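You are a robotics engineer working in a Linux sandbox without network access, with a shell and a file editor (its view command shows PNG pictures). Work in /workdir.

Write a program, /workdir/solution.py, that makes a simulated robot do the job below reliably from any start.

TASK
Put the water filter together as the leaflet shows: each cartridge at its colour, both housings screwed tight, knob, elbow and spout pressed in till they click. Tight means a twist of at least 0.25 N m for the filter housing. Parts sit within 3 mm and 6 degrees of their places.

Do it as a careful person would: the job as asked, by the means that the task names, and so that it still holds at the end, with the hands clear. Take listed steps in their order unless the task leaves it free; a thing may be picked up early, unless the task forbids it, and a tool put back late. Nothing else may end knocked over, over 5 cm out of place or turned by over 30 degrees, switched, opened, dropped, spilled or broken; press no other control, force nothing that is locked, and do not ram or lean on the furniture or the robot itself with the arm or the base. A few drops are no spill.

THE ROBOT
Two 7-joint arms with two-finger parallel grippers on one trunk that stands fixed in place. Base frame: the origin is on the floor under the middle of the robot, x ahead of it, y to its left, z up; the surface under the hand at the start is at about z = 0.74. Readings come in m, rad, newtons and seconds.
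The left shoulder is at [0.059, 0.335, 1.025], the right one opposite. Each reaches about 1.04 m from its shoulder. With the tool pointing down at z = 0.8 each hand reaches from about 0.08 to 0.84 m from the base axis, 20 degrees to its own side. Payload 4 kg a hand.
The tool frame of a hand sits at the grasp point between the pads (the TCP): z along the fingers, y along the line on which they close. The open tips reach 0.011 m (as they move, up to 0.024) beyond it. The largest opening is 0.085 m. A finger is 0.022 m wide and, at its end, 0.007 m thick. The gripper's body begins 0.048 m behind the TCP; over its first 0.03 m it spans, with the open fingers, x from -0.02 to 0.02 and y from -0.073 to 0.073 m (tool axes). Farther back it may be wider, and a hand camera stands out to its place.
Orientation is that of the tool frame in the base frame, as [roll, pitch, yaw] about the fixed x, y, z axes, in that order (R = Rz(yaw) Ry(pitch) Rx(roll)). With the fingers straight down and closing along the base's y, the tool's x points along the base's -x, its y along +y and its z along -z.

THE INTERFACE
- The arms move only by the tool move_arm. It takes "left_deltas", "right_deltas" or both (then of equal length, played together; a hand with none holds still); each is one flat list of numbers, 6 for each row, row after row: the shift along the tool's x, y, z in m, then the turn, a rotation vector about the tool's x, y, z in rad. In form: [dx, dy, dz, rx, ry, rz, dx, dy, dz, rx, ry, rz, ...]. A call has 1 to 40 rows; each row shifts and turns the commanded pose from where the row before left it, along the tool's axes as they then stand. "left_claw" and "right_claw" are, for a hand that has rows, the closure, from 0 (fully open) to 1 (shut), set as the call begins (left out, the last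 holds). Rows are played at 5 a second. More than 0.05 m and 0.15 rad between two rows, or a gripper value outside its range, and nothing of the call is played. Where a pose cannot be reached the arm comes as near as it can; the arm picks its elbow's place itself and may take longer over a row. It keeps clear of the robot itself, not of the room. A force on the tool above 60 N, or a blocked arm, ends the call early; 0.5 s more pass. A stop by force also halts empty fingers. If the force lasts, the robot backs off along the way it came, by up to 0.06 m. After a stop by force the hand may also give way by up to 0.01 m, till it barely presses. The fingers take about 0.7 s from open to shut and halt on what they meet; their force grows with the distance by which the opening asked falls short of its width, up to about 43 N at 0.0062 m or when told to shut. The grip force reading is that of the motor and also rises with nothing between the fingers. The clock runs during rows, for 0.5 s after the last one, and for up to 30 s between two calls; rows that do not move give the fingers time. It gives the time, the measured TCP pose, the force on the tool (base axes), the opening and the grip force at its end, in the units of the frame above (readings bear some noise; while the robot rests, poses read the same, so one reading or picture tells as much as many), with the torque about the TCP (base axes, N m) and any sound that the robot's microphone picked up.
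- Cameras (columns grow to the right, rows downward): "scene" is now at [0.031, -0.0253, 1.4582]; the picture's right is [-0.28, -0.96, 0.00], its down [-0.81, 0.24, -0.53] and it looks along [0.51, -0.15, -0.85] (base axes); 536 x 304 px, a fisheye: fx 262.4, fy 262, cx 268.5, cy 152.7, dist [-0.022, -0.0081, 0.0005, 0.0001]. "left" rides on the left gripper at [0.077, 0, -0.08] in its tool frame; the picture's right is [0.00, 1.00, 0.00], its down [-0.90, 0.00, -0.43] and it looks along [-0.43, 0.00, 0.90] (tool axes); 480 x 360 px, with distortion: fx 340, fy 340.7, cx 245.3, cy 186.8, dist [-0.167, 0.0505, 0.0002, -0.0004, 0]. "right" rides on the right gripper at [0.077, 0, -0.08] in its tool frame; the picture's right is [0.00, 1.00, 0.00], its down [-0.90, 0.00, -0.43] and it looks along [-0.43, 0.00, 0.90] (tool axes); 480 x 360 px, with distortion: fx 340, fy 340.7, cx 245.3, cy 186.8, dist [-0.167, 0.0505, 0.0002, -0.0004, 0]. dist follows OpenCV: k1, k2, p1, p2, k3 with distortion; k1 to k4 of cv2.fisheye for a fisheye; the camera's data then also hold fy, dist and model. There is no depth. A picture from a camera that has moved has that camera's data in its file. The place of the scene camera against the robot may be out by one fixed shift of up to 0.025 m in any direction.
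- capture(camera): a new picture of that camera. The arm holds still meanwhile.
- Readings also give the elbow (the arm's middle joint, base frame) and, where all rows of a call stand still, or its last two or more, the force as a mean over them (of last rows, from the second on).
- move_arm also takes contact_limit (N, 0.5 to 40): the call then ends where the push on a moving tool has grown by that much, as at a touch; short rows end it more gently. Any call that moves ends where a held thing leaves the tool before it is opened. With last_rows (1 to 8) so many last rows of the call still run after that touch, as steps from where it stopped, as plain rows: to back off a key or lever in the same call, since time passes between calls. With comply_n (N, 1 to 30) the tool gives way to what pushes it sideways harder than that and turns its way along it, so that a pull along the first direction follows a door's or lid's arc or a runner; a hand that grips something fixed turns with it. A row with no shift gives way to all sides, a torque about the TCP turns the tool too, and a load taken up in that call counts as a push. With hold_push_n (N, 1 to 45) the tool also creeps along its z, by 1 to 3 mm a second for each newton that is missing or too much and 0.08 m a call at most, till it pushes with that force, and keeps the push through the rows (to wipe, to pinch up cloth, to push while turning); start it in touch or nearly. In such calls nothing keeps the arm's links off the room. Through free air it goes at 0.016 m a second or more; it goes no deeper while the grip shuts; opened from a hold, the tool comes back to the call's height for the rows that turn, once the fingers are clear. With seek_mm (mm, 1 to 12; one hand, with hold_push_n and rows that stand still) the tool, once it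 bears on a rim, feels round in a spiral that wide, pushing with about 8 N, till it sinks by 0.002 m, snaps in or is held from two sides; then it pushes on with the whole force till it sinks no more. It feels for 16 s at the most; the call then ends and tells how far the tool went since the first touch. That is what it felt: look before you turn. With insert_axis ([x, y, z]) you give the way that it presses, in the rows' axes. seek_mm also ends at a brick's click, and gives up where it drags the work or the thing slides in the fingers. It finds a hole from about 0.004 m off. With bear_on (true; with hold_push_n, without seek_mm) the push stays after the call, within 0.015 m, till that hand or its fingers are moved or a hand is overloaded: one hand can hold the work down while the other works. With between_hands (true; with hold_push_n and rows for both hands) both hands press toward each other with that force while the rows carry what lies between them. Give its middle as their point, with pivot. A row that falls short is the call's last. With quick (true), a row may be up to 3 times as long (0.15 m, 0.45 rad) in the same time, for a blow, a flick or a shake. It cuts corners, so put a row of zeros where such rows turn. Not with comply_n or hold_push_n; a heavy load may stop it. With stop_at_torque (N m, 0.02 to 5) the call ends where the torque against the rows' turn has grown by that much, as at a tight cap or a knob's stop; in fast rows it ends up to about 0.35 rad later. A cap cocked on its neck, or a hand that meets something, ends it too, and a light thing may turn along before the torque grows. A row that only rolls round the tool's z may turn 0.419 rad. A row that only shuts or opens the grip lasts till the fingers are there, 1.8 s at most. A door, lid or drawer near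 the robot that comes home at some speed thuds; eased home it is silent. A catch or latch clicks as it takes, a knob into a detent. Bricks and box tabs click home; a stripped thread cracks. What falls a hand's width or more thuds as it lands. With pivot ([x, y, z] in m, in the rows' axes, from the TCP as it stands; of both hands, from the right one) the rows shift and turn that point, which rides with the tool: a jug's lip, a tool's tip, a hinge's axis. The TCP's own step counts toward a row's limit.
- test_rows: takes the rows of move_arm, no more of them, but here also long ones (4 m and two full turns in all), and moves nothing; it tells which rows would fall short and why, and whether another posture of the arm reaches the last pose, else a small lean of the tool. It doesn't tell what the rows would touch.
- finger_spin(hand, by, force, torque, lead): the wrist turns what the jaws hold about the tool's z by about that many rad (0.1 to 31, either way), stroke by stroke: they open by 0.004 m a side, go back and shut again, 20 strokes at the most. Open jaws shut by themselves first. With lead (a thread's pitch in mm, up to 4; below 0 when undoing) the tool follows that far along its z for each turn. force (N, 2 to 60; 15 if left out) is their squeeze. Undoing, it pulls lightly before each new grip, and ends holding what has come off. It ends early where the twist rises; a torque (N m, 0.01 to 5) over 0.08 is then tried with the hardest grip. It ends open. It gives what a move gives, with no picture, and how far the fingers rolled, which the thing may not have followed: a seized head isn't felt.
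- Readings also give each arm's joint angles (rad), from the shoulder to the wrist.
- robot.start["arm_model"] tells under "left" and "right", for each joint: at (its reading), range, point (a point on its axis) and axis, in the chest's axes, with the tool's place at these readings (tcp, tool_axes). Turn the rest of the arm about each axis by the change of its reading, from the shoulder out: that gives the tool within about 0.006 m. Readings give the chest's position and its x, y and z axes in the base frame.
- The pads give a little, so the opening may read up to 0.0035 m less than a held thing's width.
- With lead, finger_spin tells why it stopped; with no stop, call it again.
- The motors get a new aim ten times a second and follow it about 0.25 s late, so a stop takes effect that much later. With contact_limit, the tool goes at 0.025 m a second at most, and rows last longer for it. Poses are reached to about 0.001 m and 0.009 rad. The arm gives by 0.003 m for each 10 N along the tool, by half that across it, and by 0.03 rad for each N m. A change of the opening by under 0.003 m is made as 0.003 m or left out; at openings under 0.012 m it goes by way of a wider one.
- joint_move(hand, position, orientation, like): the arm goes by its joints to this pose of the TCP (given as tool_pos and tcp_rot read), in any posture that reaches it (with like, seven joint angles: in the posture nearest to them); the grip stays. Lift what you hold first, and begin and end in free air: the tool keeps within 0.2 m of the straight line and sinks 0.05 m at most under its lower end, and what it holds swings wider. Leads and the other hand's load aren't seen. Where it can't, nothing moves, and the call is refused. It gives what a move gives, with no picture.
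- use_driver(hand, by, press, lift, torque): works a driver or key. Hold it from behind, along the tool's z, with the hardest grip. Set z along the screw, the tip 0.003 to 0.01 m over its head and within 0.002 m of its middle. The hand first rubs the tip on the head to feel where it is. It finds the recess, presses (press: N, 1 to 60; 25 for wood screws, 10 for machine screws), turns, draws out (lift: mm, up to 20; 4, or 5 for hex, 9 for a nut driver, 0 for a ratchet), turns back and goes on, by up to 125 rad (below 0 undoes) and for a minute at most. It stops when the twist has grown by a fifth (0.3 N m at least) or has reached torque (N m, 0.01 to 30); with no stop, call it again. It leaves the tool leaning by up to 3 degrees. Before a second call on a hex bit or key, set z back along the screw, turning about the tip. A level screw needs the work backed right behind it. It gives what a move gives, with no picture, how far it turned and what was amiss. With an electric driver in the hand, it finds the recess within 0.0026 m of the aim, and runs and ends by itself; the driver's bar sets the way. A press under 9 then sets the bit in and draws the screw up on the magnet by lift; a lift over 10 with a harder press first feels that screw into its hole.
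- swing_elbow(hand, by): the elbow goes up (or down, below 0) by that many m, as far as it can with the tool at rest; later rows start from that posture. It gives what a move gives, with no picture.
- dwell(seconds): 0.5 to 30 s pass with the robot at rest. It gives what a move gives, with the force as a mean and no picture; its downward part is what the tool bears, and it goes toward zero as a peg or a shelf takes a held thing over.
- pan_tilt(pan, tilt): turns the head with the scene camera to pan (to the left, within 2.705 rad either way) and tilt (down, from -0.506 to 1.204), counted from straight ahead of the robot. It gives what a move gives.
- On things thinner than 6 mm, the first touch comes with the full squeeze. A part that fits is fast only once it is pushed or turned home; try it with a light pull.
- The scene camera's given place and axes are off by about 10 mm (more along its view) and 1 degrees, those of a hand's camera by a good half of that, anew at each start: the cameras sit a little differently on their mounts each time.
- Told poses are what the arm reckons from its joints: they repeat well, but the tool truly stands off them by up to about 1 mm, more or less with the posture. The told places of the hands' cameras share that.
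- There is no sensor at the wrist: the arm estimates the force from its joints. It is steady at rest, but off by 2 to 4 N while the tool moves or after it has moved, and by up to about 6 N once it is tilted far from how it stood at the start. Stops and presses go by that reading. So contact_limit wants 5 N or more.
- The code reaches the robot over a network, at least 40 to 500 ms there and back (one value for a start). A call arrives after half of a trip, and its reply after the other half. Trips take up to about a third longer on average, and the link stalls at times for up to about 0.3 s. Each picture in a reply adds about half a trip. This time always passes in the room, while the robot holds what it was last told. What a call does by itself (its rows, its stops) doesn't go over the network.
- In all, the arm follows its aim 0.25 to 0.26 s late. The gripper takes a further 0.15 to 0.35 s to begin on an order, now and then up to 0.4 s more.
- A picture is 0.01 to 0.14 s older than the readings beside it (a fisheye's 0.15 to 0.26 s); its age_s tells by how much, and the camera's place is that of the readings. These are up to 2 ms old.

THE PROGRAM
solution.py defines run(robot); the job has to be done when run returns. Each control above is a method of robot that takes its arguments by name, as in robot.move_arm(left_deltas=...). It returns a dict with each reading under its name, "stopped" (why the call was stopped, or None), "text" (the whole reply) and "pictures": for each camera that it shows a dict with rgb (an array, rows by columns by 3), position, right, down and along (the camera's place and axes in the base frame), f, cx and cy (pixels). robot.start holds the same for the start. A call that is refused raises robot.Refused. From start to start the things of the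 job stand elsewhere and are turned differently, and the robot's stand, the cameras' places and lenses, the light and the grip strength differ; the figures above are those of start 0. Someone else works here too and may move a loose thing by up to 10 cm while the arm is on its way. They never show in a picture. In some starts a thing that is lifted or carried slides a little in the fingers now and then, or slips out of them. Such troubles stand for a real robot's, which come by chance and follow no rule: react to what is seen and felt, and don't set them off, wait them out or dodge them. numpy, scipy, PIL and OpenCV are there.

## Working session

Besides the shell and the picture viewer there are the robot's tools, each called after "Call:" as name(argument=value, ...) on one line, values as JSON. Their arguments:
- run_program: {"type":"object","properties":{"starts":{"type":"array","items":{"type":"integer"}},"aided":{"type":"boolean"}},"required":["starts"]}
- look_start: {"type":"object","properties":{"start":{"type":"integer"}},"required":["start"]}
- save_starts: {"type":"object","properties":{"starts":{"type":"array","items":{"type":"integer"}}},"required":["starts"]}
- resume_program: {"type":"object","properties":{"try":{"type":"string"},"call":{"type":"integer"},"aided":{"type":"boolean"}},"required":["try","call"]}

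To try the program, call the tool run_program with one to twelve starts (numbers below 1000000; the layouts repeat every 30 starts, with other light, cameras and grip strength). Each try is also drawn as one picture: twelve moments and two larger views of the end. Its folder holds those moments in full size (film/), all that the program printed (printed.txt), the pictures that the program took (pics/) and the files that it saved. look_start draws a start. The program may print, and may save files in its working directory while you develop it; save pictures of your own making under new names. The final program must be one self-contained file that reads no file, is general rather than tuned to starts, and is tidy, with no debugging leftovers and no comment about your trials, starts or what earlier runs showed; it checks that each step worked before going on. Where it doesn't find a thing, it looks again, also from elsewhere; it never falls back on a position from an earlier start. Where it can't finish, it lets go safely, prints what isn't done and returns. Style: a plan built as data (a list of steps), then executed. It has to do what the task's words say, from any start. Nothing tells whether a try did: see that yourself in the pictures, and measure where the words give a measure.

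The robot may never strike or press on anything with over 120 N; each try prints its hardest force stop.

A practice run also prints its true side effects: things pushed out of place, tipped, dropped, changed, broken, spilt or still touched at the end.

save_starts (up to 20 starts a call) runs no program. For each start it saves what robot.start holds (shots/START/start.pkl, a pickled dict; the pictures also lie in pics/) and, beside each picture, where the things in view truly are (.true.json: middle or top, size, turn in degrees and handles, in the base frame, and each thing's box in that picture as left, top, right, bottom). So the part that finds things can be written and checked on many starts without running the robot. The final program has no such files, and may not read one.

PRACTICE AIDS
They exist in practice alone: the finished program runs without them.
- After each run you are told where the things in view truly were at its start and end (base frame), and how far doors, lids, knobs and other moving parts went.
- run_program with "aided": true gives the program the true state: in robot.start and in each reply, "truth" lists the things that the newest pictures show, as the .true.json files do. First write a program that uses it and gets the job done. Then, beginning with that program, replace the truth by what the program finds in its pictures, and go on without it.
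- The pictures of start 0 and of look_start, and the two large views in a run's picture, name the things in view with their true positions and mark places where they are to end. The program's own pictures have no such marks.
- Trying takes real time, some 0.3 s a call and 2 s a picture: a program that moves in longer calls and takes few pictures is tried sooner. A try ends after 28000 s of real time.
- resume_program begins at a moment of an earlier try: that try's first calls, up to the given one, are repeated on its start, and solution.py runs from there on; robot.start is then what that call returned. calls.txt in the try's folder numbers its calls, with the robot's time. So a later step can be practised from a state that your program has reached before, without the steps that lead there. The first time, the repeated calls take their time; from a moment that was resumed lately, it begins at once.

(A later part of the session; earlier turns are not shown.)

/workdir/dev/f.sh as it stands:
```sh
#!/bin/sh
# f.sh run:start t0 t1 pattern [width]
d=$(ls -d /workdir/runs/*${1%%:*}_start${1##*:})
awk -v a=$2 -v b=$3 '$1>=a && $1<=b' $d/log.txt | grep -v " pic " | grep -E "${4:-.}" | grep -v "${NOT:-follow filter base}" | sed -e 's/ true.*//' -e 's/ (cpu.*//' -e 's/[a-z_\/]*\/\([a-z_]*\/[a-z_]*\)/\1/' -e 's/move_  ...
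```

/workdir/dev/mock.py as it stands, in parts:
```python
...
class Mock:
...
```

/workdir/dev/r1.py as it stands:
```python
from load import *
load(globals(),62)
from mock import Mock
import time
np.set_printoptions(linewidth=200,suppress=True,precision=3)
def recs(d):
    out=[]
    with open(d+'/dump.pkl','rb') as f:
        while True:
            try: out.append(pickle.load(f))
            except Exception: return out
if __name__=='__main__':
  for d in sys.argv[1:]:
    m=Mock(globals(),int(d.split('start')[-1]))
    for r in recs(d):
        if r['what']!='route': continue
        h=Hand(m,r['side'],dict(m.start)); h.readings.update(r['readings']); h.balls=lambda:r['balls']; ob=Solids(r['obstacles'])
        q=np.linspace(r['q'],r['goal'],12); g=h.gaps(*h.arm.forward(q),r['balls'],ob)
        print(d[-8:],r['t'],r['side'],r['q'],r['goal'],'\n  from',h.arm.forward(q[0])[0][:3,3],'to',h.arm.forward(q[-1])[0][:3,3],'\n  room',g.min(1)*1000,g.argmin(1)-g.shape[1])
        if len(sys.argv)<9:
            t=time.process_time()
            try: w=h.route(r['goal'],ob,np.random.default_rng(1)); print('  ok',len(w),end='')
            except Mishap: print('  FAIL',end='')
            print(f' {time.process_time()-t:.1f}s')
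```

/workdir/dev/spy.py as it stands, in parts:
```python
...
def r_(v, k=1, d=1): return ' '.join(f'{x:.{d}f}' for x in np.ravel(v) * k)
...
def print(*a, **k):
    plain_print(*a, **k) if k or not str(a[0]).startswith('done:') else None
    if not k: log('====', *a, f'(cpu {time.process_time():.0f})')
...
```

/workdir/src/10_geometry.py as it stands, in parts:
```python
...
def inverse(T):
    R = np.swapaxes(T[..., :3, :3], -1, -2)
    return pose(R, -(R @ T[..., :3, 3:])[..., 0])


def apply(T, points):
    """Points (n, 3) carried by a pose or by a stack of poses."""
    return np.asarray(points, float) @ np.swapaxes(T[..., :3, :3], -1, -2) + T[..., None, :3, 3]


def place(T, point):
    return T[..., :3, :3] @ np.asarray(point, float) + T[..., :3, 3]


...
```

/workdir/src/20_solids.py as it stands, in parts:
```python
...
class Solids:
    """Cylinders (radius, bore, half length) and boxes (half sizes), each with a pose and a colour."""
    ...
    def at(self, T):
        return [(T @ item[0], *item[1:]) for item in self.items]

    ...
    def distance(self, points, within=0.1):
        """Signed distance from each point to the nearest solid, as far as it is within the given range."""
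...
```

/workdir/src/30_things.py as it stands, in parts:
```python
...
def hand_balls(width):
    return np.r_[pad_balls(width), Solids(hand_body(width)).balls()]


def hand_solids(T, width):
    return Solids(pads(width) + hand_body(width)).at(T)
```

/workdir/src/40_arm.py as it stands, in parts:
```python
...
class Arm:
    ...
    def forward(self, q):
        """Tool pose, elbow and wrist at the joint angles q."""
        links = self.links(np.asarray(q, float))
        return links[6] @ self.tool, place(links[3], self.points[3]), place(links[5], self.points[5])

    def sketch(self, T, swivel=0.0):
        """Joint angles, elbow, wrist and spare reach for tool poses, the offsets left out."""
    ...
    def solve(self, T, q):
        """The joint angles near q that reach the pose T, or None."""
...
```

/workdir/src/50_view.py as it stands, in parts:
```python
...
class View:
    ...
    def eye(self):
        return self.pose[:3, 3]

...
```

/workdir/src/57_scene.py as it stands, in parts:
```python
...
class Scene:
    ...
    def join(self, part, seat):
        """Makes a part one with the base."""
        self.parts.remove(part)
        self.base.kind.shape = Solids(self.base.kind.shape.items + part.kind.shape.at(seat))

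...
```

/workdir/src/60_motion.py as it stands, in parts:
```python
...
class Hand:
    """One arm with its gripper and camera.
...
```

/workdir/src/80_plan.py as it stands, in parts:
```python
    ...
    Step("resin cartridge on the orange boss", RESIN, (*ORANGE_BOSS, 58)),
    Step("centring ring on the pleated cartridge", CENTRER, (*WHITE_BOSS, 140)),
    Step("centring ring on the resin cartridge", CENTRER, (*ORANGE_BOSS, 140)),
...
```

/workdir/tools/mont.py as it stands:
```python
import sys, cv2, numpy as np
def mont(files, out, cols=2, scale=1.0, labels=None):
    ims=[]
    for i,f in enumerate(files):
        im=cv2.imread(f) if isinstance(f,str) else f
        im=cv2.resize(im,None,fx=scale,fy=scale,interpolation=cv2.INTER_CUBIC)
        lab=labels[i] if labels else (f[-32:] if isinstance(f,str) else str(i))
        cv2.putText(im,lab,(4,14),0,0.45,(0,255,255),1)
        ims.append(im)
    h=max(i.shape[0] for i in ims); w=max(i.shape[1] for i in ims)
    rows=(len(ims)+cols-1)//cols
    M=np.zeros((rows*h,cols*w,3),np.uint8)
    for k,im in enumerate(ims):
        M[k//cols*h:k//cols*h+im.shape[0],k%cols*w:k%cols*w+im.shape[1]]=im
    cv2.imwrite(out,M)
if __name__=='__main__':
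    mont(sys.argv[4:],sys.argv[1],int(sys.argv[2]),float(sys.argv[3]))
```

```bash
cd /workdir; cat src/40_arm.py | sed -n 1,89p; cat dev/r3.py | head -30; cat dev/load.py
```

```text
# ---------------------------------------------------------------- the arms' kinematics

class Arm:
    """Kinematics of one arm: a ball shoulder, an elbow and a ball wrist, with small offsets."""

    def __init__(self, model, chest):
        self.low, self.high = np.array(model["range"]).T
        self.points, self.axes = apply(chest, model["point"]), unit(model["axis"]) @ chest[:3, :3].T
        x, _, z = model["tool_axes"]
        self.tool = chest @ pose(frame(z, x), model["tcp"])
        links = self.links(-np.array(model["at"]))
        self.points = np.array([place(T, p) for T, p in zip(links, self.points)])
        self.axes = np.array([T[:3, :3] @ a for T, a in zip(links, self.axes)])
        self.tool = links[-1] @ self.tool
        self.signs = np.sign(self.axes[np.arange(7), [2, 1, 2, 1, 2, 1, 2]])
        self.shoulder = np.r_[self.points[0, :2], self.points[1, 2]]
        self.upper, self.fore = np.diff(self.points[[1, 3, 5], 2])
        self.hand = self.tool[2, 3] - self.points[5, 2]

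    def links(self, q):
        """How each link is displaced from the model's posture at the joint angles q."""
        T, out = np.eye(4), []
        for i in range(7):
            R = rotation(q[..., i, None] * self.axes[i])
            T = T @ pose(R, self.points[i] - R @ self.points[i])
            out.append(T)
        return out

    def forward(self, q):
        """Tool pose, elbow and wrist at the joint angles q."""
        links = self.links(np.asarray(q, float))
        return links[6] @ self.tool, place(links[3], self.points[3]), place(links[5], self.points[5])

    def sketch(self, T, swivel=0.0):
        """Joint angles, elbow, wrist and spare reach for tool poses, the offsets left out."""
        wrist = T[..., :3, 3] - self.hand * T[..., :3, 2]
        line = wrist - self.shoulder
        span = np.linalg.norm(line, axis=-1)
        spare = self.upper + self.fore - span
        span = np.minimum(span, self.upper + self.fore - 1e-4)
        line = unit(line)
        across = unit(np.cross(UP, line))
        lift = np.cos(swivel) * np.cross(line, across) + np.sin(swivel) * across
        along = (self.upper ** 2 - self.fore ** 2 + span ** 2) / (2 * span)
        height = np.sqrt(np.maximum(self.upper ** 2 - along ** 2, 1e-8))
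        elbow = self.shoulder + along[..., None] * line + height[..., None] * lift
        bend = angle_between(elbow - self.shoulder, wrist - elbow)
        upper = frame(elbow - self.shoulder, wrist - elbow)
        rest = np.swapaxes(upper @ about(1, bend), -1, -2) @ T[..., :3, :3] @ self.tool[:3, :3].T
        q = np.stack([*self.ball(upper), bend, *self.ball(rest)], axis=-1) * self.signs
        return q, elbow, wrist, spare

    @staticmethod
    def ball(R):
        return (np.arctan2(R[..., 1, 2], R[..., 0, 2]), np.arccos(np.clip(R[..., 2, 2], -1, 1)),
                np.arctan2(R[..., 2, 1], -R[..., 2, 0]))

    @staticmethod
    def flipped(q, joint):
        """The same posture with the ball joint that begins at this joint turned the other way."""
        q = q.copy()
        q[..., [joint, joint + 2]] = wrapped(q[..., [joint, joint + 2]] + np.pi)
        q[..., joint + 1] *= -1
        return q

    def margin(self, q):
        """Distance to the nearest joint end, the elbow's stretch left out."""
        room = np.minimum(q - self.low, self.high - q)
        room[..., 3] = self.high[3] - q[..., 3]
        return room.min(axis=-1)

    def solve(self, T, q):
        """The joint angles near q that reach the pose T, or None."""
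        q = np.array(q, float)
        for _ in range(25):
            links = self.links(q)
            tool = links[6] @ self.tool
            error = np.r_[T[:3, 3] - tool[:3, 3],
                          0.3 * Rotation.from_matrix(T[:3, :3] @ tool[:3, :3].T).as_rotvec()]
            if np.abs(error).max() < 3e-4:
                return q
            axes = np.array([L[:3, :3] @ a for L, a in zip(links, self.axes)])
            levers = tool[:3, 3] - np.array([place(L, p) for L, p in zip(links, self.points)])
            J = np.vstack([np.cross(axes, levers).T, 0.3 * axes.T])
            step = J.T @ np.linalg.solve(J @ J.T + 1e-4 * np.eye(6), error)
            q = np.clip(q + step * min(1.0, 0.3 / np.abs(step).max()), self.low, self.high)
        return None


from r1 import *
d=sys.argv[1]; m=Mock(globals(),int(d.split('start')[-1])%30); r=[r for r in recs(d) if r['what']=='route'][int(sys.argv[2])]
h=Hand(m,r['side'],dict(m.start)); h.readings.update(r['readings']); ob=Solids(r['obstacles']); B=r['balls']
def who(q):
    T,e,w=h.arm.forward(q); P=np.r_[np.c_[apply(T,B[:,:3]),B[:,3]],np.c_[np.linspace(e,w,6),np.full(6,.06)]]
    g=np.array([Solids([it]).distance(P[:,:3])-P[:,3] for it in ob.items]); i,j=np.unravel_index(g.argmin(),g.shape)
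    return f'{g.min()*1000:.0f} item {i}/{len(g)} at {ob.T[i,:3,3].round(3)} size {ob.size[i].round(3)} ball {B[j,:4].round(3) if j<len(B) else j-len(B)}'
np.set_printoptions(precision=2,suppress=True)
q=h.q; T,e,w=h.arm.forward(q); print(T[:3],e,w,q, 'other', r['readings']['left_tool_pos'])
for s in [(0,0,0),(0,0,.02),(0,0,.06),(0,0,.1),(0,-.03,0),(0,-.08,0),(-.03,0,0),(.03,0,0)]:
    a=h.arm.solve(shifted(T,s),q); print(s,None if a is None else (round(h.arm.margin(a),2),who(a)))
import glob, pickle, numpy as np, cv2, sys
sys.path.insert(0,'/workdir/tools')
from mont import mont
def load(g, upto=99):
    for f in sorted(glob.glob('/workdir/src/*.py')):
        if int(f.split('/')[-1][:2])<=upto: exec(compile(open(f).read(),f,'exec'),g)
def overlay(view, matches, scale=2, rgb=None):
    im=cv2.resize(np.clip(view.rgb if rgb is None else rgb,0,255).astype(np.uint8)[...,::-1],None,fx=scale,fy=scale,interpolation=cv2.INTER_CUBIC)
    for m in matches:
        for t,o,n,s in zip(m.targets,m.offsets,m.normals,m.sure):
            p=(t-o*n+0.5)*scale-0.5
            cv2.circle(im,tuple(np.round(p*8).astype(int)),8,(0,255,0) if abs(o)<1 and s>0.3 else (0,0,255),-1,cv2.LINE_AA,3)
    return im
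```

```bash
cd /workdir/dev; export OMP_NUM_THREADS=1 OPENBLAS_NUM_THREADS=1; cat r1.py | head -12; sed -n 1,40p rl.py | cut -c1-200; cat > c1.py <<'EOF'
from r1 import *
d='../runs/018_start128'; R=list(recs(d)); m=Mock(globals(),8)
h=Hand(m,'right',dict(m.start)); V={r['number']:r for r in R if r['what']=='view'}
def q_of(v,side):
    H=v['hands']; n=len(H)//2; H=H[:n] if v['side']==side else H[n:]
    up=H[-2]; e=up[0][:3,3]+up[0][:3,2]*up[1][2]
    ref=hand_solids(np.eye(4),0.03); k=[i for i,it in enumerate(ref) if abs(it[1][0]-0.048)<1e-6 and not it[2]][0]
    T=H[k][0]@inverse(ref[k][0]); best=min(np.linspace(-2,2,81),key=lambda s:np.linalg.norm(h.arm.sketch(T,s)[1]-e))
    return h.arm.solve(T,h.arm.sketch(T,best)[0])
a,b=q_of(V[233],'right'),q_of(V[234],'right'); np.set_printoptions(precision=2,suppress=True); print(a,b)
f=[r for r in R if r['what']=='follow' and r['kind']=='filter base' and r['t']<1740][-1]; B=f['out']
ob=Solids(Solids(f['shape']).at(B)); bl=hand_balls(0.027)
for q in np.linspace(a,b,21)[:12]:
    T,e,w=h.arm.forward(q); P=np.r_[np.c_[apply(T,bl[:,:3]),bl[:,3]],np.c_[np.linspace(e,w,6),np.full(6,.06)]]
    g=ob.distance(P[:,:3])-P[:,3]; j=g.argmin(); print(place(inverse(B),T[:3,3])*1000, B[:3,:3].T@T[:3,2], round(g[j]*1000), bl[j,:4]*1000 if j<len(bl) else 'link')
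EOF
python3 c1.py
```

```text
from load import *
load(globals(),62)
from mock import Mock
import time
np.set_printoptions(linewidth=200,suppress=True,precision=3)
def recs(d):
    out=[]
    with open(d+'/dump.pkl','rb') as f:
        while True:
            try: out.append(pickle.load(f))
            except Exception: return out
if __name__=='__main__':
"""Reloads the views and follow calls of a run."""
from load import *
load(globals(),62)
import json, os
KINDS={k.name:k for k in (BASE,BOARD,SEAL,PLEATED,RESIN,CENTRER,HOUSING,KNOB,ELBOW,SPOUT,TRAY,LEAFLET)}
MID = {'swan neck spout': mm(21.5, 0, 63), 'valve knob': mm(0, 0, 10), 'inlet elbow': mm(-8, 0, 22), 'filter base': mm(0, 0, 44)}
class Run:
    def __init__(s,name):
        s.dir=glob.glob(f'/workdir/runs/*{name.split(":")[0]}_start{name.split(":")[1]}')[0]; s.recs=[]
        with open(s.dir+'/dump.pkl','rb') as f:
            while True:
                try: s.recs.append(pickle.load(f))
                except Exception: break
        s.views={r['number']:r for r in s.recs if r['what']=='view'}; s.follows=[r for r in s.recs if r['what']=='follow']
        s.files=[f for f in sorted(glob.glob(s.dir+'/pics/*.png')) if not os.path.basename(f).startswith('000')]
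        s.scene=next((r for r in s.recs if r['what']=='scene'),None); s.cams={}
    def view(s,n,told=None,cor=None):
        r=s.views[n]; f=s.files[n-1]; assert r['side'] in f; j=json.load(open(f[:-4]+'.json')); j['rgb']=cv2.imread(f)[...,::-1]
        cam=s.cams.setdefault(r['side'],Camera(j)); cam.correction=cor if cor is not None else s.scene['cor'][r['side']] if s.scene else np.eye(4)
        v=View(cam,j,r['tool'],r['hands']); v.number=n; v.side=r['side']; v.raw=j['rgb']; v.truth=r['truth']
        if told is not None: v.told=told
        return v
    def of(s,f): return [s.view(*v) for v in f['views']]
    def fix(s,items): return items
    def kind(s,f):
        k=KINDS[f['kind']]
        if k is BASE: k=copy(k); k.shape=Solids(f['shape'])
        return k
def err(kind,P,views):
    ts=[t for v in views[-2:] for t in v.truth or [] if t['name']==kind.name]
    if not ts: return None
    c=place(P,MID.get(kind.name,kind.middle)); t=min(ts[::-1],key=lambda t:round(np.linalg.norm(t['centre']-c),2))
    return np.r_[(c-t['centre'])*1000,np.degrees(angle_between(P[:3,2],UP))-t['tilt']]
def crop(v,kind,T,others,size=400,marks=True,reach=3,pad=.012):
    px=v.project(apply(T,kind.balls[:,:3])); px=np.clip(px,0,np.array(v.camera.shape[::-1])); c=(px.min(0)+px.max(0))/2
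    h=np.ptp(px,axis=0).max()/2+(pad+kind.balls[:,3].max())*340/np.linalg.norm(place(T,kind.middle)-v.eye); k=size/2/h
    M=np.array([[k,0,size/2-k*c[0]],[0,k,size/2-k*c[1]]]); im=cv2.warpAffine(np.ascontiguousarray(v.raw[...,::-1]),M,(size,size),flags=cv2.INTER_CUBIC)
    if marks:
        m=Match(v,kind.shape,T,others,reach)
        for t,o,n,s in zip(m.targets,m.offsets,m.normals,m.sure):
[ 0.29  0.88 -0.6   1.87  2.31  0.81  2.12] [-0.62  0.15 -0.24  1.43  0.03  1.57  2.47]
[-65.5  -72.11 126.93] [-0.26  0.77 -0.58] 32 [  6.7  -16.8   20.87   3.3 ]
[ -6.85 -38.72 147.1 ] [-0.12  0.82 -0.56] 12 [ -6.7  -16.8   20.87   3.3 ]
[ 54.31 -14.76 167.11] [ 0.02  0.83 -0.55] -11 [-6.7  16.8  20.87  3.3 ]
[116.28  -0.34 186.53] [ 0.15  0.83 -0.54] 34 [-6.7  16.8  14.17  3.3 ]
[177.36   4.83 204.97] [ 0.28  0.79 -0.54] 40 link
[235.98   1.34 222.1 ] [ 0.4   0.74 -0.54] 40 link
[290.71  -9.92 237.69] [ 0.5   0.67 -0.55] 40 link
[340.33 -27.83 251.61] [ 0.58  0.58 -0.57] 40 link
[383.89 -51.08 263.82] [ 0.64  0.48 -0.6 ] 40 link
[420.72 -78.22 274.42] [ 0.68  0.38 -0.63] 40 link
[ 450.44 -107.8   283.59] [ 0.69  0.28 -0.66] 40 link
[ 472.98 -138.38  291.64] [ 0.68  0.18 -0.71] 40 link
```

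```bash
cd /workdir/dev; export OMP_NUM_THREADS=1 OPENBLAS_NUM_THREADS=1; cat > c2.py <<'EOF'
from r1 import *
for k,t0,name in ((126,1265,'inlet elbow'),(129,1484,'inlet elbow'),(133,1548,'inlet elbow'),(125,1480,'inlet elbow'),(125,1600,'swan neck spout'),(128,2260,'swan neck spout')):
    R=recs(f'../runs/018_start{k}'); out=[]; b=None
    for r in R:
        if r['what']=='view' and r['t']>t0:
            T={t['name']:t for t in r['truth'] or []}; b=T.get('filter base',b)
            if name in T and b:
                s=f"{T[name]['yaw']-b['yaw']:.1f}/{T[name]['tilt']}/{T[name]['centre'][2]*1000:.1f}"
                if not out or out[-1][1]!=s: out.append((round(r['t']),s))
    print(k,name,out[:9])
print(T[name])
EOF
python3 c2.py
```

```text
126 inlet elbow [(1265, '2.0/5/825.0'), (1282, '3.0/0/808.0'), (1458, '4.0/0/808.0'), (1475, '3.0/0/808.0')]
129 inlet elbow [(1519, '8.0/0/808.0')]
133 inlet elbow [(1549, '-2.0/1/827.0'), (1568, '-5.0/0/809.0'), (1602, '-5.0/0/808.0')]
125 inlet elbow [(1485, '-3.0/0/809.0'), (1520, '-2.0/0/808.0')]
125 swan neck spout [(1600, '3.0/0/869.0'), (1606, '4.0/1/868.0'), (1606, '4.0/1/869.0'), (1637, '4.0/0/850.0')]
128 swan neck spout [(2264, '-1.0/2/869.0'), (2284, '-1.0/0/850.0')]
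{'name': 'swan neck spout', 'centre': [0.754, -0.21, 0.85], 'size': [0.061, 0.018, 0.128], 'yaw': -87.0, 'tilt': 0, 'foot_top_z': [0.786, 0.914]}
```

```bash
cd /workdir/dev; export OMP_NUM_THREADS=1 OPENBLAS_NUM_THREADS=1; sed -n 40,70p rl.py | cut -c1-220; python3 rl.py 018:133 elbow 201 elbow 207 elbow 212
```

```text
        for t,o,n,s in zip(m.targets,m.offsets,m.normals,m.sure):
            p=(t-o*n/(n@n)-c)*k+size/2; cv2.circle(im,tuple(np.round(p*8).astype(int)),10,(0,255,0) if abs(o)<1.2 and s>0.3 else (0,0,255),-1,cv2.LINE_AA,3)
    cv2.putText(im,str(v.number),(4,16),0,.5,(0,255,255),1)
    return im
def grid(ims,cols,name='/workdir/v/a.png'):
    ims=ims+[0*ims[0]]*(-len(ims)%cols); cv2.imwrite(name,np.vstack([np.hstack(ims[i:i+cols]) for i in range(0,len(ims),cols)]))
if __name__=='__main__':
    # rl.py run:start word view [word view ...]   (word 'raw' shows whole picture)
    R=Run(sys.argv[1]); ims=[]; a=sys.argv[2:]; marks=not os.environ.get('NOMARK')
    for w,n in zip(a[::2],a[1::2]):
        if w=='raw': im=np.zeros((400,400,3),np.uint8); im[:300]=cv2.resize(R.view(int(n)).raw[...,::-1],(400,300)); cv2.putText(im,n,(4,320),0,.5,(0,255,255),1); ims.append(im); continue
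        f=max([f for f in R.follows if w in f['kind'] and f['views'][-1][0]==int(n)],key=lambda f:f['share'])
        ims+=[crop(v,R.kind(f),f['out'],f['others'],marks=marks) for v in R.of(f)[-2:]]
    grid(ims,4 if len(ims)>3 else len(ims))
```

View /workdir/v/a.png

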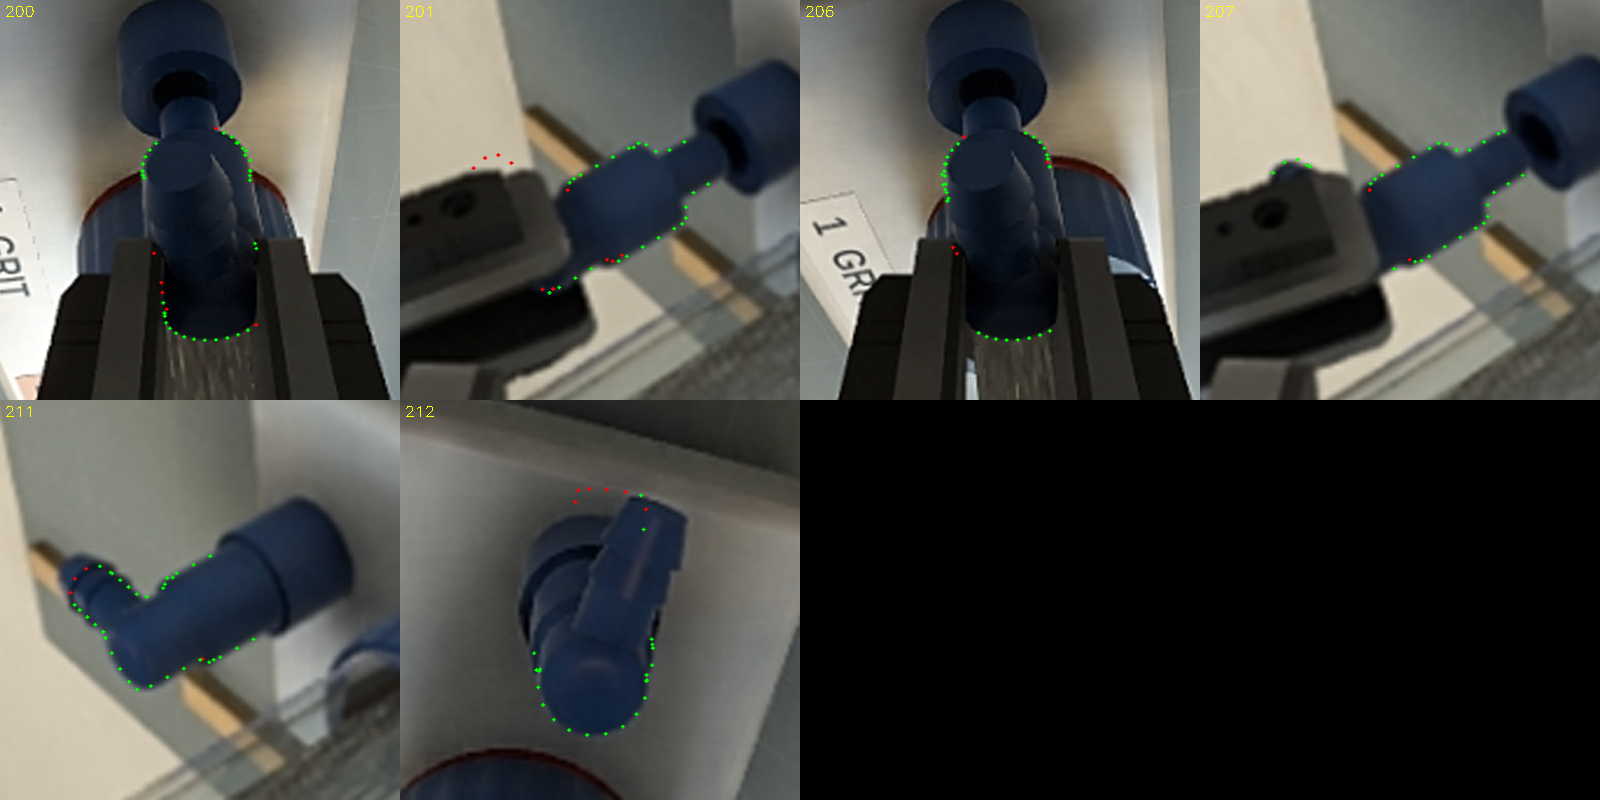

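```bash
cd /workdir; for k in 125 126 128 133; do echo "-- $k"; grep -E "centring ring (inspect|insert/line_up)|==== .*centring|insert/lower" runs/018_start$k/log.txt | awk '/centring/{on=1} /done: centring ring on the resin/{on=0} on' | sed -e 's/follow centring ring//' -e 's/insert.line_up.measure_grip.track/mg/' -e 's/inspect.track/INS/' -e 's/insert.lower.//' -e 's/feel.play . move_//' -e 's/contact_limit=8.00//' -e 's/| M [^|]*|/|/' -e 's/STOP.*/STOP/' -e 's/moved.*deg//' -e 's/  */ /g' -e 's/(cpu.*//' -e 's/hold_push.*seek_mm=3.50//' -e 's/centring ring on the//' -e 's/# [0-9]*//' -e 's/share //' | awk '{l[NR]=$0} END{for(i=1;i<=NR;i++) if(!((l[i]~/ mg / && l[i+1]~/ mg /)||(l[i]~/INS/ && l[i+1]~/INS/))) print l[i]}' | cut -c1-110; done | head -90
```

```text
-- 125
 401.1 mg [57, 58] 0.64 n 71 ERR -1.0 -1.0 -0.2 tilt 1.0/1 true 627 -105 897 cpu 0.2
 406.6  4 | p -46.2 11.3 170.9 | F 1.1 -0.8 0.8 | w 41.6 g45 STOP
 424.2  seek R move_ 6  | p -44.4 11.3 167.9 | F -0.4 -2.3 8.1 | w 41.6 g45 
 425.8  2 | p -43.8 10.8 167.8 | F 0.7 -1.2 -0.2 | w 41.6 g45 STOP
 425.8 ====  pleated cartridge: the centring ring did not go in 
 458.2 mg [65, 66] 0.82 n 104 ERR -1.1 0.6 -1.8 tilt 0.9/1 true 627 -106 899 cpu 0.2
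 463.9  4 | p -47.1 11.4 166.7 | F 0.1 -0.1 0.7 | w 41.6 g45 STOP
 467.2 INS [67, 68] 0.86 n 120 ERR -0.4 -0.9 -0.5 tilt 1.7/1 true 627 -105 886 cpu 0.2
 467.2 ====  pleated cartridge: the centring ring is not home 
 521.5 mg [79, 80] 0.74 n 77 ERR -0.7 -0.9 -0.0 tilt 0.8/2 true 627 -104 904 cpu 0.2
 528.4  5 | p -44.5 10.9 181.7 | F -0.1 -0.1 0.9 | w 41.6 g45 STOP
 540.2  seek R move_ 6  | p -43.7 8.6 162.6 | F -0.2 -1.7 -0.1 | w 41.6 g45 STOP
 541.4  1 | p -43.6 8.8 162.5 | F -2.1 -1.9 5.1 | w 41.6 g44 
 546.2 INS [81, 82] 0.98 n 135 ERR 0.3 0.5 0.8 tilt 2.4/1 true 627 -105 884 cpu 0.2
 546.2 ==== done:  pleated cartridge 
 593.0 mg [89, 90] 0.78 n 85 ERR -1.3 0.1 -1.3 tilt 0.5/0 true 627 -15 897 cpu 0.2
 598.0  4 | p 41.4 10.2 167.6 | F -0.5 -1.6 7.1 | w 40.8 g44 
 602.6 INS [91, 92] 0.85 n 127 ERR 0.1 -0.5 -0.2 tilt 1.4/1 true 627 -14 885 cpu 0.2
-- 126
 398.5 mg [67, 68] 0.90 n 93 ERR -0.2 -0.2 1.3 tilt 0.5/2 true 629 46 897 cpu 0.2
 402.5  4 | p -43.4 12.7 170.2 | F -0.1 1.0 0.3 | w 41.1 g48 STOP
 419.8  seek L move_ 6  | p -44.2 11.5 167.2 | F -0.1 1.4 7.4 | w 41.1 g48 
 421.4  2 | p -44.1 10.9 165.1 | F 1.3 0.1 -0.4 | w 41.1 g48 STOP
 423.9 INS [69, 70] 0.94 n 134 ERR -0.1 -0.1 0.1 tilt 2.1/3 true 628 46 885 cpu 0.2
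 423.9 ==== done:  pleated cartridge 
 466.6 mg [79, 80] 0.84 n 89 ERR -0.5 -2.6 0.8 tilt 0.2/0 true 628 138 896 cpu 0.2
 470.7  4 | p 38.3 12.4 171.0 | F 1.4 0.7 -0.2 | w 40.5 g49 STOP
 487.9  seek R move_ 6  | p 37.5 12.6 167.4 | F 0.4 -1.6 7.7 | w 40.5 g49 
 489.0  2 | p 37.7 12.1 166.2 | F -0.3 -1.4 13.3 | w 40.5 g49 
 492.7 INS [81, 82] 0.79 n 124 ERR 0.3 0.8 0.4 tilt 1.4/1 true 628 137 886 cpu 0.2
 492.7 ====  resin cartridge: the centring ring is not home 
 543.7 mg [93, 94] 0.94 n 77 ERR 0.3 -1.9 -0.7 tilt 0.6/1 true 627 137 903 cpu 0.2
 549.7  5 | p 46.9 11.2 178.3 | F 0.7 0.9 -1.5 | w 41.6 g48 STOP
 554.4  seek L move_ 6  | p 48.2 9.1 160.5 | F -0.9 1.3 -0.6 | w 41.6 g49 STOP
 555.2  1 | p 48.8 7.9 160.6 | F 0.5 1.5 1.4 | w 41.6 g49 
 557.9 INS [95, 96] 0.88 n 123 ERR 0.1 0.1 1.7 tilt 0.8/0 true 628 136 884 cpu 0.2
-- 128
 418.4 mg [69, 70] 0.96 n 102 ERR 2.1 1.3 1.3 tilt 0.5/0 true 722 5 897 cpu 0.2
 424.1  4 | p -42.6 8.0 171.6 | F -0.4 -0.7 0.5 | w 41.3 g56 STOP
 441.5  seek L move_ 6  | p -42.3 8.2 168.0 | F -1.4 -0.7 10.8 | w 41.3 g56 
 442.7  2 | p -42.0 8.9 166.8 | F -1.6 1.1 13.8 | w 41.3 g56 
 447.3 INS [71, 72] 0.97 n 149 ERR 1.5 1.5 0.4 tilt 0.4/1 true 723 4 886 cpu 0.2
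 447.3 ====  pleated cartridge: the centring ring is not home 
 491.3 mg [77, 78] 1.00 n 86 ERR 0.2 0.4 1.7 tilt 0.4/1 true 722 6 897 cpu 0.2
 496.3  4 | p -43.4 8.6 165.2 | F 0.7 -1.1 6.2 | w 40.5 g56 
 500.8 INS [79, 80] 0.99 n 138 ERR 0.7 0.8 0.5 tilt 0.6/1 true 723 4 886 cpu 0.2
 500.8 ====  pleated cartridge: the centring ring is not home 
 534.6 mg [85, 86] 0.99 n 83 ERR 0.2 0.3 2.0 tilt 0.2/1 true 722 6 897 cpu 0.2
 539.6  4 | p -43.6 9.2 164.6 | F 0.5 -0.9 7.8 | w 40.8 g56 
 543.6 INS [87, 88] 0.87 n 124 ERR -0.0 1.2 2.5 tilt 0.8/2 true 723 5 885 cpu 0.2
 543.6 ====  pleated cartridge: the centring ring is not home 
 591.1 mg [99, 100] 0.99 n 86 ERR 0.6 0.9 1.4 tilt 0.3/1 true 724 5 896 cpu 0.2
 596.1  4 | p -44.2 8.4 164.6 | F -1.3 0.8 7.1 | w 40.8 g55 
 600.3 INS [101, 102] 0.99 n 139 ERR -0.1 0.9 1.8 tilt 0.7/2 true 724 4 885 cpu 0.2
 600.3 ====  pleated cartridge: the centring ring is not home 
 648.6 mg [113, 114] 0.84 n 82 ERR 2.9 1.3 0.3 tilt 1.0/2 true 722 6 902 cpu 0.2
 654.3  1 | p -44.1 5.8 162.3 | F -0.4 -2.8 5.3 | w 41.6 g57 
 658.6 INS [115, 116] 0.96 n 123 ERR 1.2 0.9 1.3 tilt 1.4/0 true 723 5 884 cpu 0.2
 658.6 ==== done:  pleated cartridge 
 717.2 mg [127, 128] 0.70 n 80 ERR -0.1 -0.2 0.1 tilt 0.4/4 true 724 -84 898 cpu 0.2
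 722.6  4 | p 45.2 9.6 169.8 | F 0.7 -1.2 0.5 | w 40.8 g57 STOP
 740.0  seek R move_ 6  | p 45.8 9.0 167.4 | F 0.7 0.2 8.2 | w 40.8 g57 
 741.2  2 | p 45.9 9.6 167.2 | F -0.6 -0.6 15.2 | w 40.8 g57 
 741.2 ====  resin cartridge: the centring ring did not go in 
 776.3 mg [137, 138] 0.74 n 88 ERR -0.2 -0.1 -2.1 tilt 1.3/1 true 724 -84 899 cpu 0.2
 782.6  4 | p 44.6 8.3 163.1 | F 2.9 -0.3 0.1 | w 40.8 g57 
 785.7 INS [139, 140] 0.78 n 105 ERR -0.4 0.2 0.1 tilt 3.6/2 true 724 -84 888 cpu 0.2
 785.7 ====  resin cartridge: the centring ring is not home 
 844.0 mg [151, 152] 0.89 n 107 ERR 0.4 -0.4 -0.3 tilt 1.5/0 true 724 -83 903 cpu 0.2
 850.1  5 | p 43.1 11.1 178.5 | F 1.0 -1.1 0.1 | w 40.8 g56 STOP
 854.2  seek R move_ 6  | p 43.1 12.5 160.7 | F 2.6 -2.1 -0.2 | w 40.8 g55 STOP
 855.2  1 | p 43.4 13.0 160.7 | F 1.8 -1.4 3.4 | w 40.8 g55 
 858.5 INS [153, 154] 0.85 n 118 ERR -0.9 -0.1 0.4 tilt 1.0/0 true 724 -84 884 cpu 0.2
-- 133
 455.3 mg [85, 86] 0.92 n 96 ERR -1.2 1.4 0.1 tilt 0.4/1 true 627 -105 897 cpu 0.2
 459.1  4 | p -44.2 16.2 166.0 | F -3.4 -0.1 1.0 | w 41.3 g46 STOP
 461.4 INS [87, 88] 0.98 n 156 ERR 0.7 0.1 0.6 tilt 0.7/1 true 627 -105 884 cpu 0.1
 461.4 ==== done:  pleated cartridge 
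 502.0 mg [93, 94] 0.59 n 64 ERR -1.1 0.6 1.0 tilt 1.3/1 true 627 -14 897 cpu 0.2
 506.7  4 | p 45.6 13.6 166.2 | F -3.3 -1.3 1.0 | w 40.4 g45 STOP
 509.0 INS [95, 96] 0.80 n 128 ERR 0.0 0.6 -0.1 tilt 2.6/3 true 627 -14 887 cpu 0.2
 509.0 ====  resin cartridge: the centring ring is not home 
 559.4 mg [107, 108] 0.88 n 92 ERR -1.3 1.0 0.1 tilt 0.3/1 true 629 -15 904 cpu 0.2
 564.5  5 | p 46.4 13.5 178.7 | F -2.7 -0.1 0.6 | w 40.4 g46 STOP
 569.0  seek R move_ 6  | p 47.4 11.9 160.9 | F -2.5 -1.4 1.7 | w 40.4 g47 STOP
 569.8  1 | p 47.1 11.5 160.9 | F -2.9 -0.9 3.9 | w 40.4 g46 
 572.1 INS [109, 110] 0.99 n 163 ERR 1.0 0.8 -0.8 tilt 2.4/2 true 627 -15 885 cpu 0.2
```

```bash
cd /workdir; dev/f.sh 018:135 0 700 "pleated|====" 150 | sed -n 1,24p; grep "pleated" runs/018_start135/log.txt | sed -n 2,5p | sed 's/.*ERR//'; dev/f.sh 018:135 260 300 "." 110 | grep "#" | head -12
```

```text
 105.2 find pleated cartridge 16 rating 0.59 ERR -0.2 2.0 0.2 tilt 0.1/0
 174.6 ==== done: sealing ring round the white boss
 215.6 ==== done: sealing ring round the orange boss
 228.2 pleated cartridge locate [37] share 0.17 n 15 moved 0.6 0.1 -0.2 0.0deg ERR 39.3 -50.9 29.1 tilt 0.1/90
 228.2 pleated cartridge locate [37] share 0.37 n 35 moved -15.3 4.6 4.0 2.7deg ERR 23.4 -46.5 33.3 tilt 1.1/90
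 228.2 ==== pleated cartridge on the white boss: the pleated cartridge has moved
 233.8 pleated cartridge locate [38] share 0.31 n 32 moved -0.5 -0.2 0.6 0.4deg ERR 23.0 -46.7 33.9 tilt 1.1/90
 233.8 pleated cartridge locate [38] share 0.32 n 35 moved -0.9 -1.1 2.1 3.4deg ERR 22.5 -47.6 35.4 tilt 1.4/90
 237.9 pleated cartridge locate [38, 39] share 0.28 n 77 moved -0.6 -0.2 0.6 1.3deg ERR 22.4 -46.9 34.5 tilt 1.2/90
 237.9 pleated cartridge locate [38, 39] share 0.29 n 82 moved -0.8 0.6 -2.3 4.3deg ERR 22.1 -46.1 31.5 tilt 1.2/90
 237.9 ==== pleated cartridge on the white boss: the pleated cartridge is not where it was
 259.2 find pleated cartridge 3 rating 0.16 no truth
 365.1 find pleated cartridge 19 rating 0.14 no truth
 365.1 ==== pleated cartridge on the white boss: the pleated cartridge was not found
 467.0 find pleated cartridge 16 rating 0.13 no truth
 467.0 ==== pleated cartridge on the white boss: the pleated cartridge was not found
 570.7 find pleated cartridge 16 rating 0.32 ERR 6.0 1.0 0.9 tilt 87.7/90
 570.7 ==== pleated cartridge on the white boss: there is no way to grip the pleated cartridge
 602.3 find pleated cartridge 3 rating 0.17 no truth
 39.3 -50.9 29.1 tilt 0.1/90 true 633 -160 769 cpu 0.2
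 23.4 -46.5 33.3 tilt 1.1/90 true 633 -160 769 cpu 0.1
 228.2 ==== pleated cartridge on the white boss: the pleated cartridge has moved (cpu 56)
 23.0 -46.7 33.9 tilt 1.1/90 true 633 -160 769 cpu 0.2
 265.7 # 105 travel/swing R joint | p -468.8 240.7 389.5 | F -0.5 -0.3 0.3 | w 57.7 g0 
 270.4 # 106 travel/swing L joint | p 185.0 123.4 339.4 | F -0.5 0.0 -0.4 | w 85.1 g0 
 273.8 # 108 travel/swing L joint | p 224.4 10.1 299.0 | F -0.2 0.5 -0.8 | w 85.1 g0 
 277.4 # 110 travel/swing L joint | p 401.7 144.3 340.2 | F 0.9 -0.7 -0.3 | w 85.1 g0 
 286.2 # 112 travel/swing R joint | p -227.0 101.7 330.9 | F -2.1 -0.4 -1.7 | w 57.7 g0 
 290.1 # 114 travel/swing R joint | p -254.6 -11.7 321.0 | F -1.8 0.2 -2.1 | w 57.7 g0 
 293.8 # 116 travel/swing R joint | p -440.3 165.7 318.6 | F -0.9 0.7 0.0 | w 57.7 g0 
 297.0 # 118 travel/swing L joint | p 257.8 -42.6 233.5 | F -1.7 0.1 -0.6 | w 85.1 g0 
```

```bash
cd /workdir; dev/f.sh 018:128 858 1080 "housing|====|lower|shut" 150 | head -24;  echo; dev/f.sh 018:125 860 1043 "housing|====|lower|shut" 150 | head -24
```

```text
 858.5 ==== done: centring ring on the resin cartridge
 879.4 filter housing locate [155] share 0.86 n 271 moved -0.6 -0.4 1.3 0.3deg ERR -0.4 -0.3 1.6 tilt 90.7/91
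 883.6 filter housing locate [155, 156] share 0.74 n 407 moved 0.1 -0.1 -0.3 0.6deg ERR -0.3 -0.5 1.3 tilt 90.1/91
 889.4 # 393 close_in/shut R 1 right_claw=1 | p 179.5 47.1 45.2 | F 2.2 -0.4 1.2 | w 48.9 g57 
 916.6 filter housing mg [158] share 0.97 n 153 moved 1.8 3.0 0.7 0.8deg ERR -1.0 2.9 -0.4 tilt 1.0/1
 921.8 filter housing mg [159, 160] share 0.66 n 316 moved -0.4 -3.2 -0.4 1.0deg ERR -2.1 -0.1 -1.3 tilt 1.1/1
 921.8 ==== housing screwed over the pleated cartridge: the filter housing cannot be made out in the fingers
 939.1 filter housing mg [162] share 0.97 n 138 moved 1.6 1.0 0.3 0.4deg ERR 0.2 3.3 -0.2 tilt 0.4/1
 944.3 filter housing mg [163, 164] share 0.59 n 247 moved -1.2 -4.5 -1.0 0.7deg ERR -1.3 -0.3 -0.7 tilt 0.9/1
 944.3 ==== housing screwed over the pleated cartridge: the filter housing cannot be made out in the fingers
 972.5 filter housing set_down [165] share 0.81 n 205 moved -0.1 1.8 -0.1 4.2deg ERR 0.6 1.9 0.0 tilt 94.2/91
 979.9 filter housing locate [166] share 0.72 n 179 moved -0.0 -1.3 0.5 3.0deg ERR 0.5 0.7 0.5 tilt 91.3/91
 984.1 filter housing locate [166, 167] share 0.71 n 377 moved 0.1 -0.3 0.6 0.1deg ERR 0.6 0.4 1.1 tilt 91.3/91
 989.7 # 430 close_in/shut R 1 right_claw=1 | p -25.4 -107.6 43.6 | F 2.9 -0.9 -0.1 | w 48.1 g56 
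1010.8 filter housing mg [168, 169] share 0.84 n 305 moved 0.8 -0.1 -1.3 4.9deg ERR -1.0 0.4 -0.9 tilt 4.8/4
1016.2 filter housing mg [171] share 0.79 n 138 moved 1.0 2.4 1.7 2.0deg ERR 0.9 3.0 -0.8 tilt 1.7/1
1020.5 filter housing mg [173] share 0.73 n 130 moved -0.4 -0.1 -1.3 0.2deg ERR 0.4 2.2 -0.3 tilt 0.1/2
1029.0 # 446 feel R 19 c8 | p -45.2 8.2 111.9 | F 3.4 0.5 -2.0 | w 47.5 g55 
1029.0 filter housing mg [174, 175] share 0.80 n 265 moved -0.2 -2.8 -0.5 2.1deg ERR -0.6 0.1 -2.0 tilt 2.1/2
1036.6 filter housing mg [177] share 0.78 n 110 moved 0.3 2.1 -0.2 4.5deg ERR -0.1 1.7 -1.4 tilt 2.3/1
1043.7 filter housing mg [179] share 0.70 n 101 moved 0.2 0.8 0.1 0.8deg ERR 0.0 3.1 -0.5 tilt 0.8/3
1050.3 filter housing mg [180, 181] share 0.75 n 240 moved -0.4 -2.7 0.4 2.2deg ERR -0.4 0.3 -0.8 tilt 2.1/2
1057.3 filter housing mg [183] share 0.76 n 107 moved 0.3 1.9 -0.4 2.8deg ERR 0.4 1.5 -2.1 tilt 2.4/0
1065.6 # 462 feel R 3 c8 | p -46.6 6.9 102.7 | F 4.1 2.2 1.5 | w 48.1 g57 

 881.3 filter housing locate [114] share 0.90 n 278 moved -0.7 -0.5 0.8 1.2deg ERR 0.6 0.1 1.5 tilt 83.5/85
 885.9 filter housing locate [114, 115] share 0.89 n 500 moved 0.1 0.3 0.7 0.2deg ERR 0.7 0.3 2.2 tilt 83.7/85
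 891.6 # 333 close_in/shut L 1 left_claw=1 | p 299.8 158.8 39.7 | F -1.0 0.5 1.3 | w 48.8 g45 
 914.9 filter housing mg [116, 117] share 0.76 n 289 moved 1.1 -1.1 -0.9 0.7deg ERR -0.2 1.0 -1.2 tilt 0.6/1
 921.0 filter housing mg [119] share 0.91 n 138 moved -1.8 -1.7 0.4 1.3deg ERR -2.1 -0.4 -0.7 tilt 1.0/1
 926.9 filter housing mg [120, 121] share 0.68 n 295 moved 1.3 0.4 1.9 2.5deg ERR -0.3 -0.2 0.3 tilt 2.4/1
 932.6 filter housing mg [122, 123] share 0.66 n 279 moved -0.4 3.1 -0.7 0.1deg ERR -1.4 2.4 0.2 tilt 0.6/2
 938.4 filter housing mg [124, 125] share 0.68 n 259 moved 0.6 -3.5 -1.5 2.9deg ERR -0.3 -0.6 -0.1 tilt 3.0/3
 945.8 # 355 feel L 19 c8 | p 51.8 14.8 197.0 | F 1.2 -2.1 -0.5 | w 48.4 g45 STOP 4
 963.3 # 356 lower/seek L 6 hold_push_n=9 seek_mm=3.50 | p 47.3 16.8 196.8 | F 2.2 -3.0 4.4 | w 48.4 g44 
 964.8 # 357 feel L 18 c8 | p 47.1 17.3 196.5 | F 1.4 -1.4 -1.2 | w 48.4 g45 STOP 3
 964.8 ==== housing screwed over the resin cartridge: the filter housing did not go in
 982.0 filter housing mg [126, 127] share 0.90 n 360 moved 0.5 -0.4 0.4 0.8deg ERR 0.1 -0.4 0.2 tilt 0.6/0
 988.6 filter housing mg [129] share 0.92 n 147 moved -1.3 0.2 -0.1 1.0deg ERR -1.3 -1.0 -1.0 tilt 1.0/1
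 994.4 filter housing mg [131] share 0.93 n 161 moved -0.3 -0.6 -0.4 0.3deg ERR -1.4 -0.7 -0.2 tilt 0.2/1
 999.6 filter housing mg [133] share 0.92 n 157 moved -0.1 0.1 0.1 0.1deg ERR -1.6 -1.1 -0.2 tilt 0.1/1
1008.7 # 375 feel L 19 c8 | p 53.4 13.1 110.6 | F 1.1 -2.2 -0.4 | w 48.4 g44 
1008.7 filter housing mg [134, 135] share 0.73 n 224 moved 1.1 -0.6 1.0 0.3deg ERR -0.6 -2.0 -0.1 tilt 0.4/1
1019.5 # 378 feel L 3 c8 | p 53.8 15.3 102.4 | F -3.0 -0.2 3.9 | w 48.8 g44 
1022.8 filter housing inspect [136, 137] share 0.70 n 304 moved 1.6 0.4 -0.4 0.7deg ERR 1.1 -1.4 -0.2 tilt 0.2/0
1022.8 filter housing inspect [136, 137] share 0.63 n 277 moved -0.0 1.7 6.9 2.2deg ERR 0.5 0.1 0.7 tilt 1.8/0
```

```bash
cd /workdir; cat runs/018_*/log.txt | grep "follow filter base" | grep ERR | sed -e 's/.*share \([0-9.]*\) n \([0-9]*\).*ERR \([-0-9.]*\) \([-0-9.]*\) .*yaw \([-0-9.]*\).*/\1 \2 \3 \4 \5/' | python3 -c "
import sys,numpy as np
a=np.array([list(map(float,l.split())) for l in sys.stdin]); e=np.hypot(a[:,2],a[:,3])
for s0,s1 in((0,.45),(.45,.55),(.55,.65),(.65,.75),(.75,1.1)):
    print(s0,s1,' | '.join(f'n{n0}: {m.sum():3d} med {np.median(e[m]):.1f} p90 {np.percentile(e[m],90):.1f}' if (m:=(a[:,0]>=s0)&(a[:,0]<s1)&(a[:,1]>=n0)&(a[:,1]<n1)).any() else '-' for n0,n1 in((0,20),(20,60),(60,150),(150,999))))
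"; cd dev; export OMP_NUM_THREADS=1; python3 rl.py 018:128 base 157 base 158 base 159 housing 160 base 163 2>&1 | tail -1; cat > c3.py <<'EOF'
from r1 import *
k,name=sys.argv[1],sys.argv[2]; R=recs(glob.glob(f"../runs/*{k.split(':')[0]}_start{k.split(':')[1]}")[0]); out=[]; last=0
for r in R:
    if r['what']=='view':
        s=[(np.round(np.array(t['centre'])*1000).astype(int).tolist(),t['tilt']) for t in r['truth'] or [] if name in t['name']]
        for x in s:
            if not any(np.abs(np.subtract(x[0],o[0])).max()<3 and abs(x[1]-o[1])<4 for o in out[-3:]): out.append(x); print(f"{last:.0f}-{r['t']:.0f}",r['number'],x)
        if s: last=r['t']
EOF
python3 c3.py 018:135 pleated
```

```text
0 0.45 n0:  11 med 1.4 p90 33.0 | - | n60:  37 med 1.2 p90 4.8 | n150:  12 med 1.8 p90 2.1
0.45 0.55 - | n20:   2 med 1.4 p90 1.4 | n60:  34 med 1.4 p90 6.8 | n150:  20 med 1.4 p90 2.2
0.55 0.65 - | n20:   1 med 0.4 p90 0.4 | n60:  24 med 1.1 p90 5.2 | n150:  84 med 1.2 p90 2.1
0.65 0.75 - | - | n60:  16 med 1.3 p90 2.5 | n150: 128 med 1.2 p90 2.1
0.75 1.1 n0:   1 med 4.0 p90 4.0 | n20:   8 med 1.1 p90 1.6 | n60:  39 med 1.1 p90 1.7 | n150: 448 med 1.0 p90 1.7
AssertionError
0-3 1 ([672, -213, 798], 0)
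145-161 19 ([633, -160, 769], 90)
```

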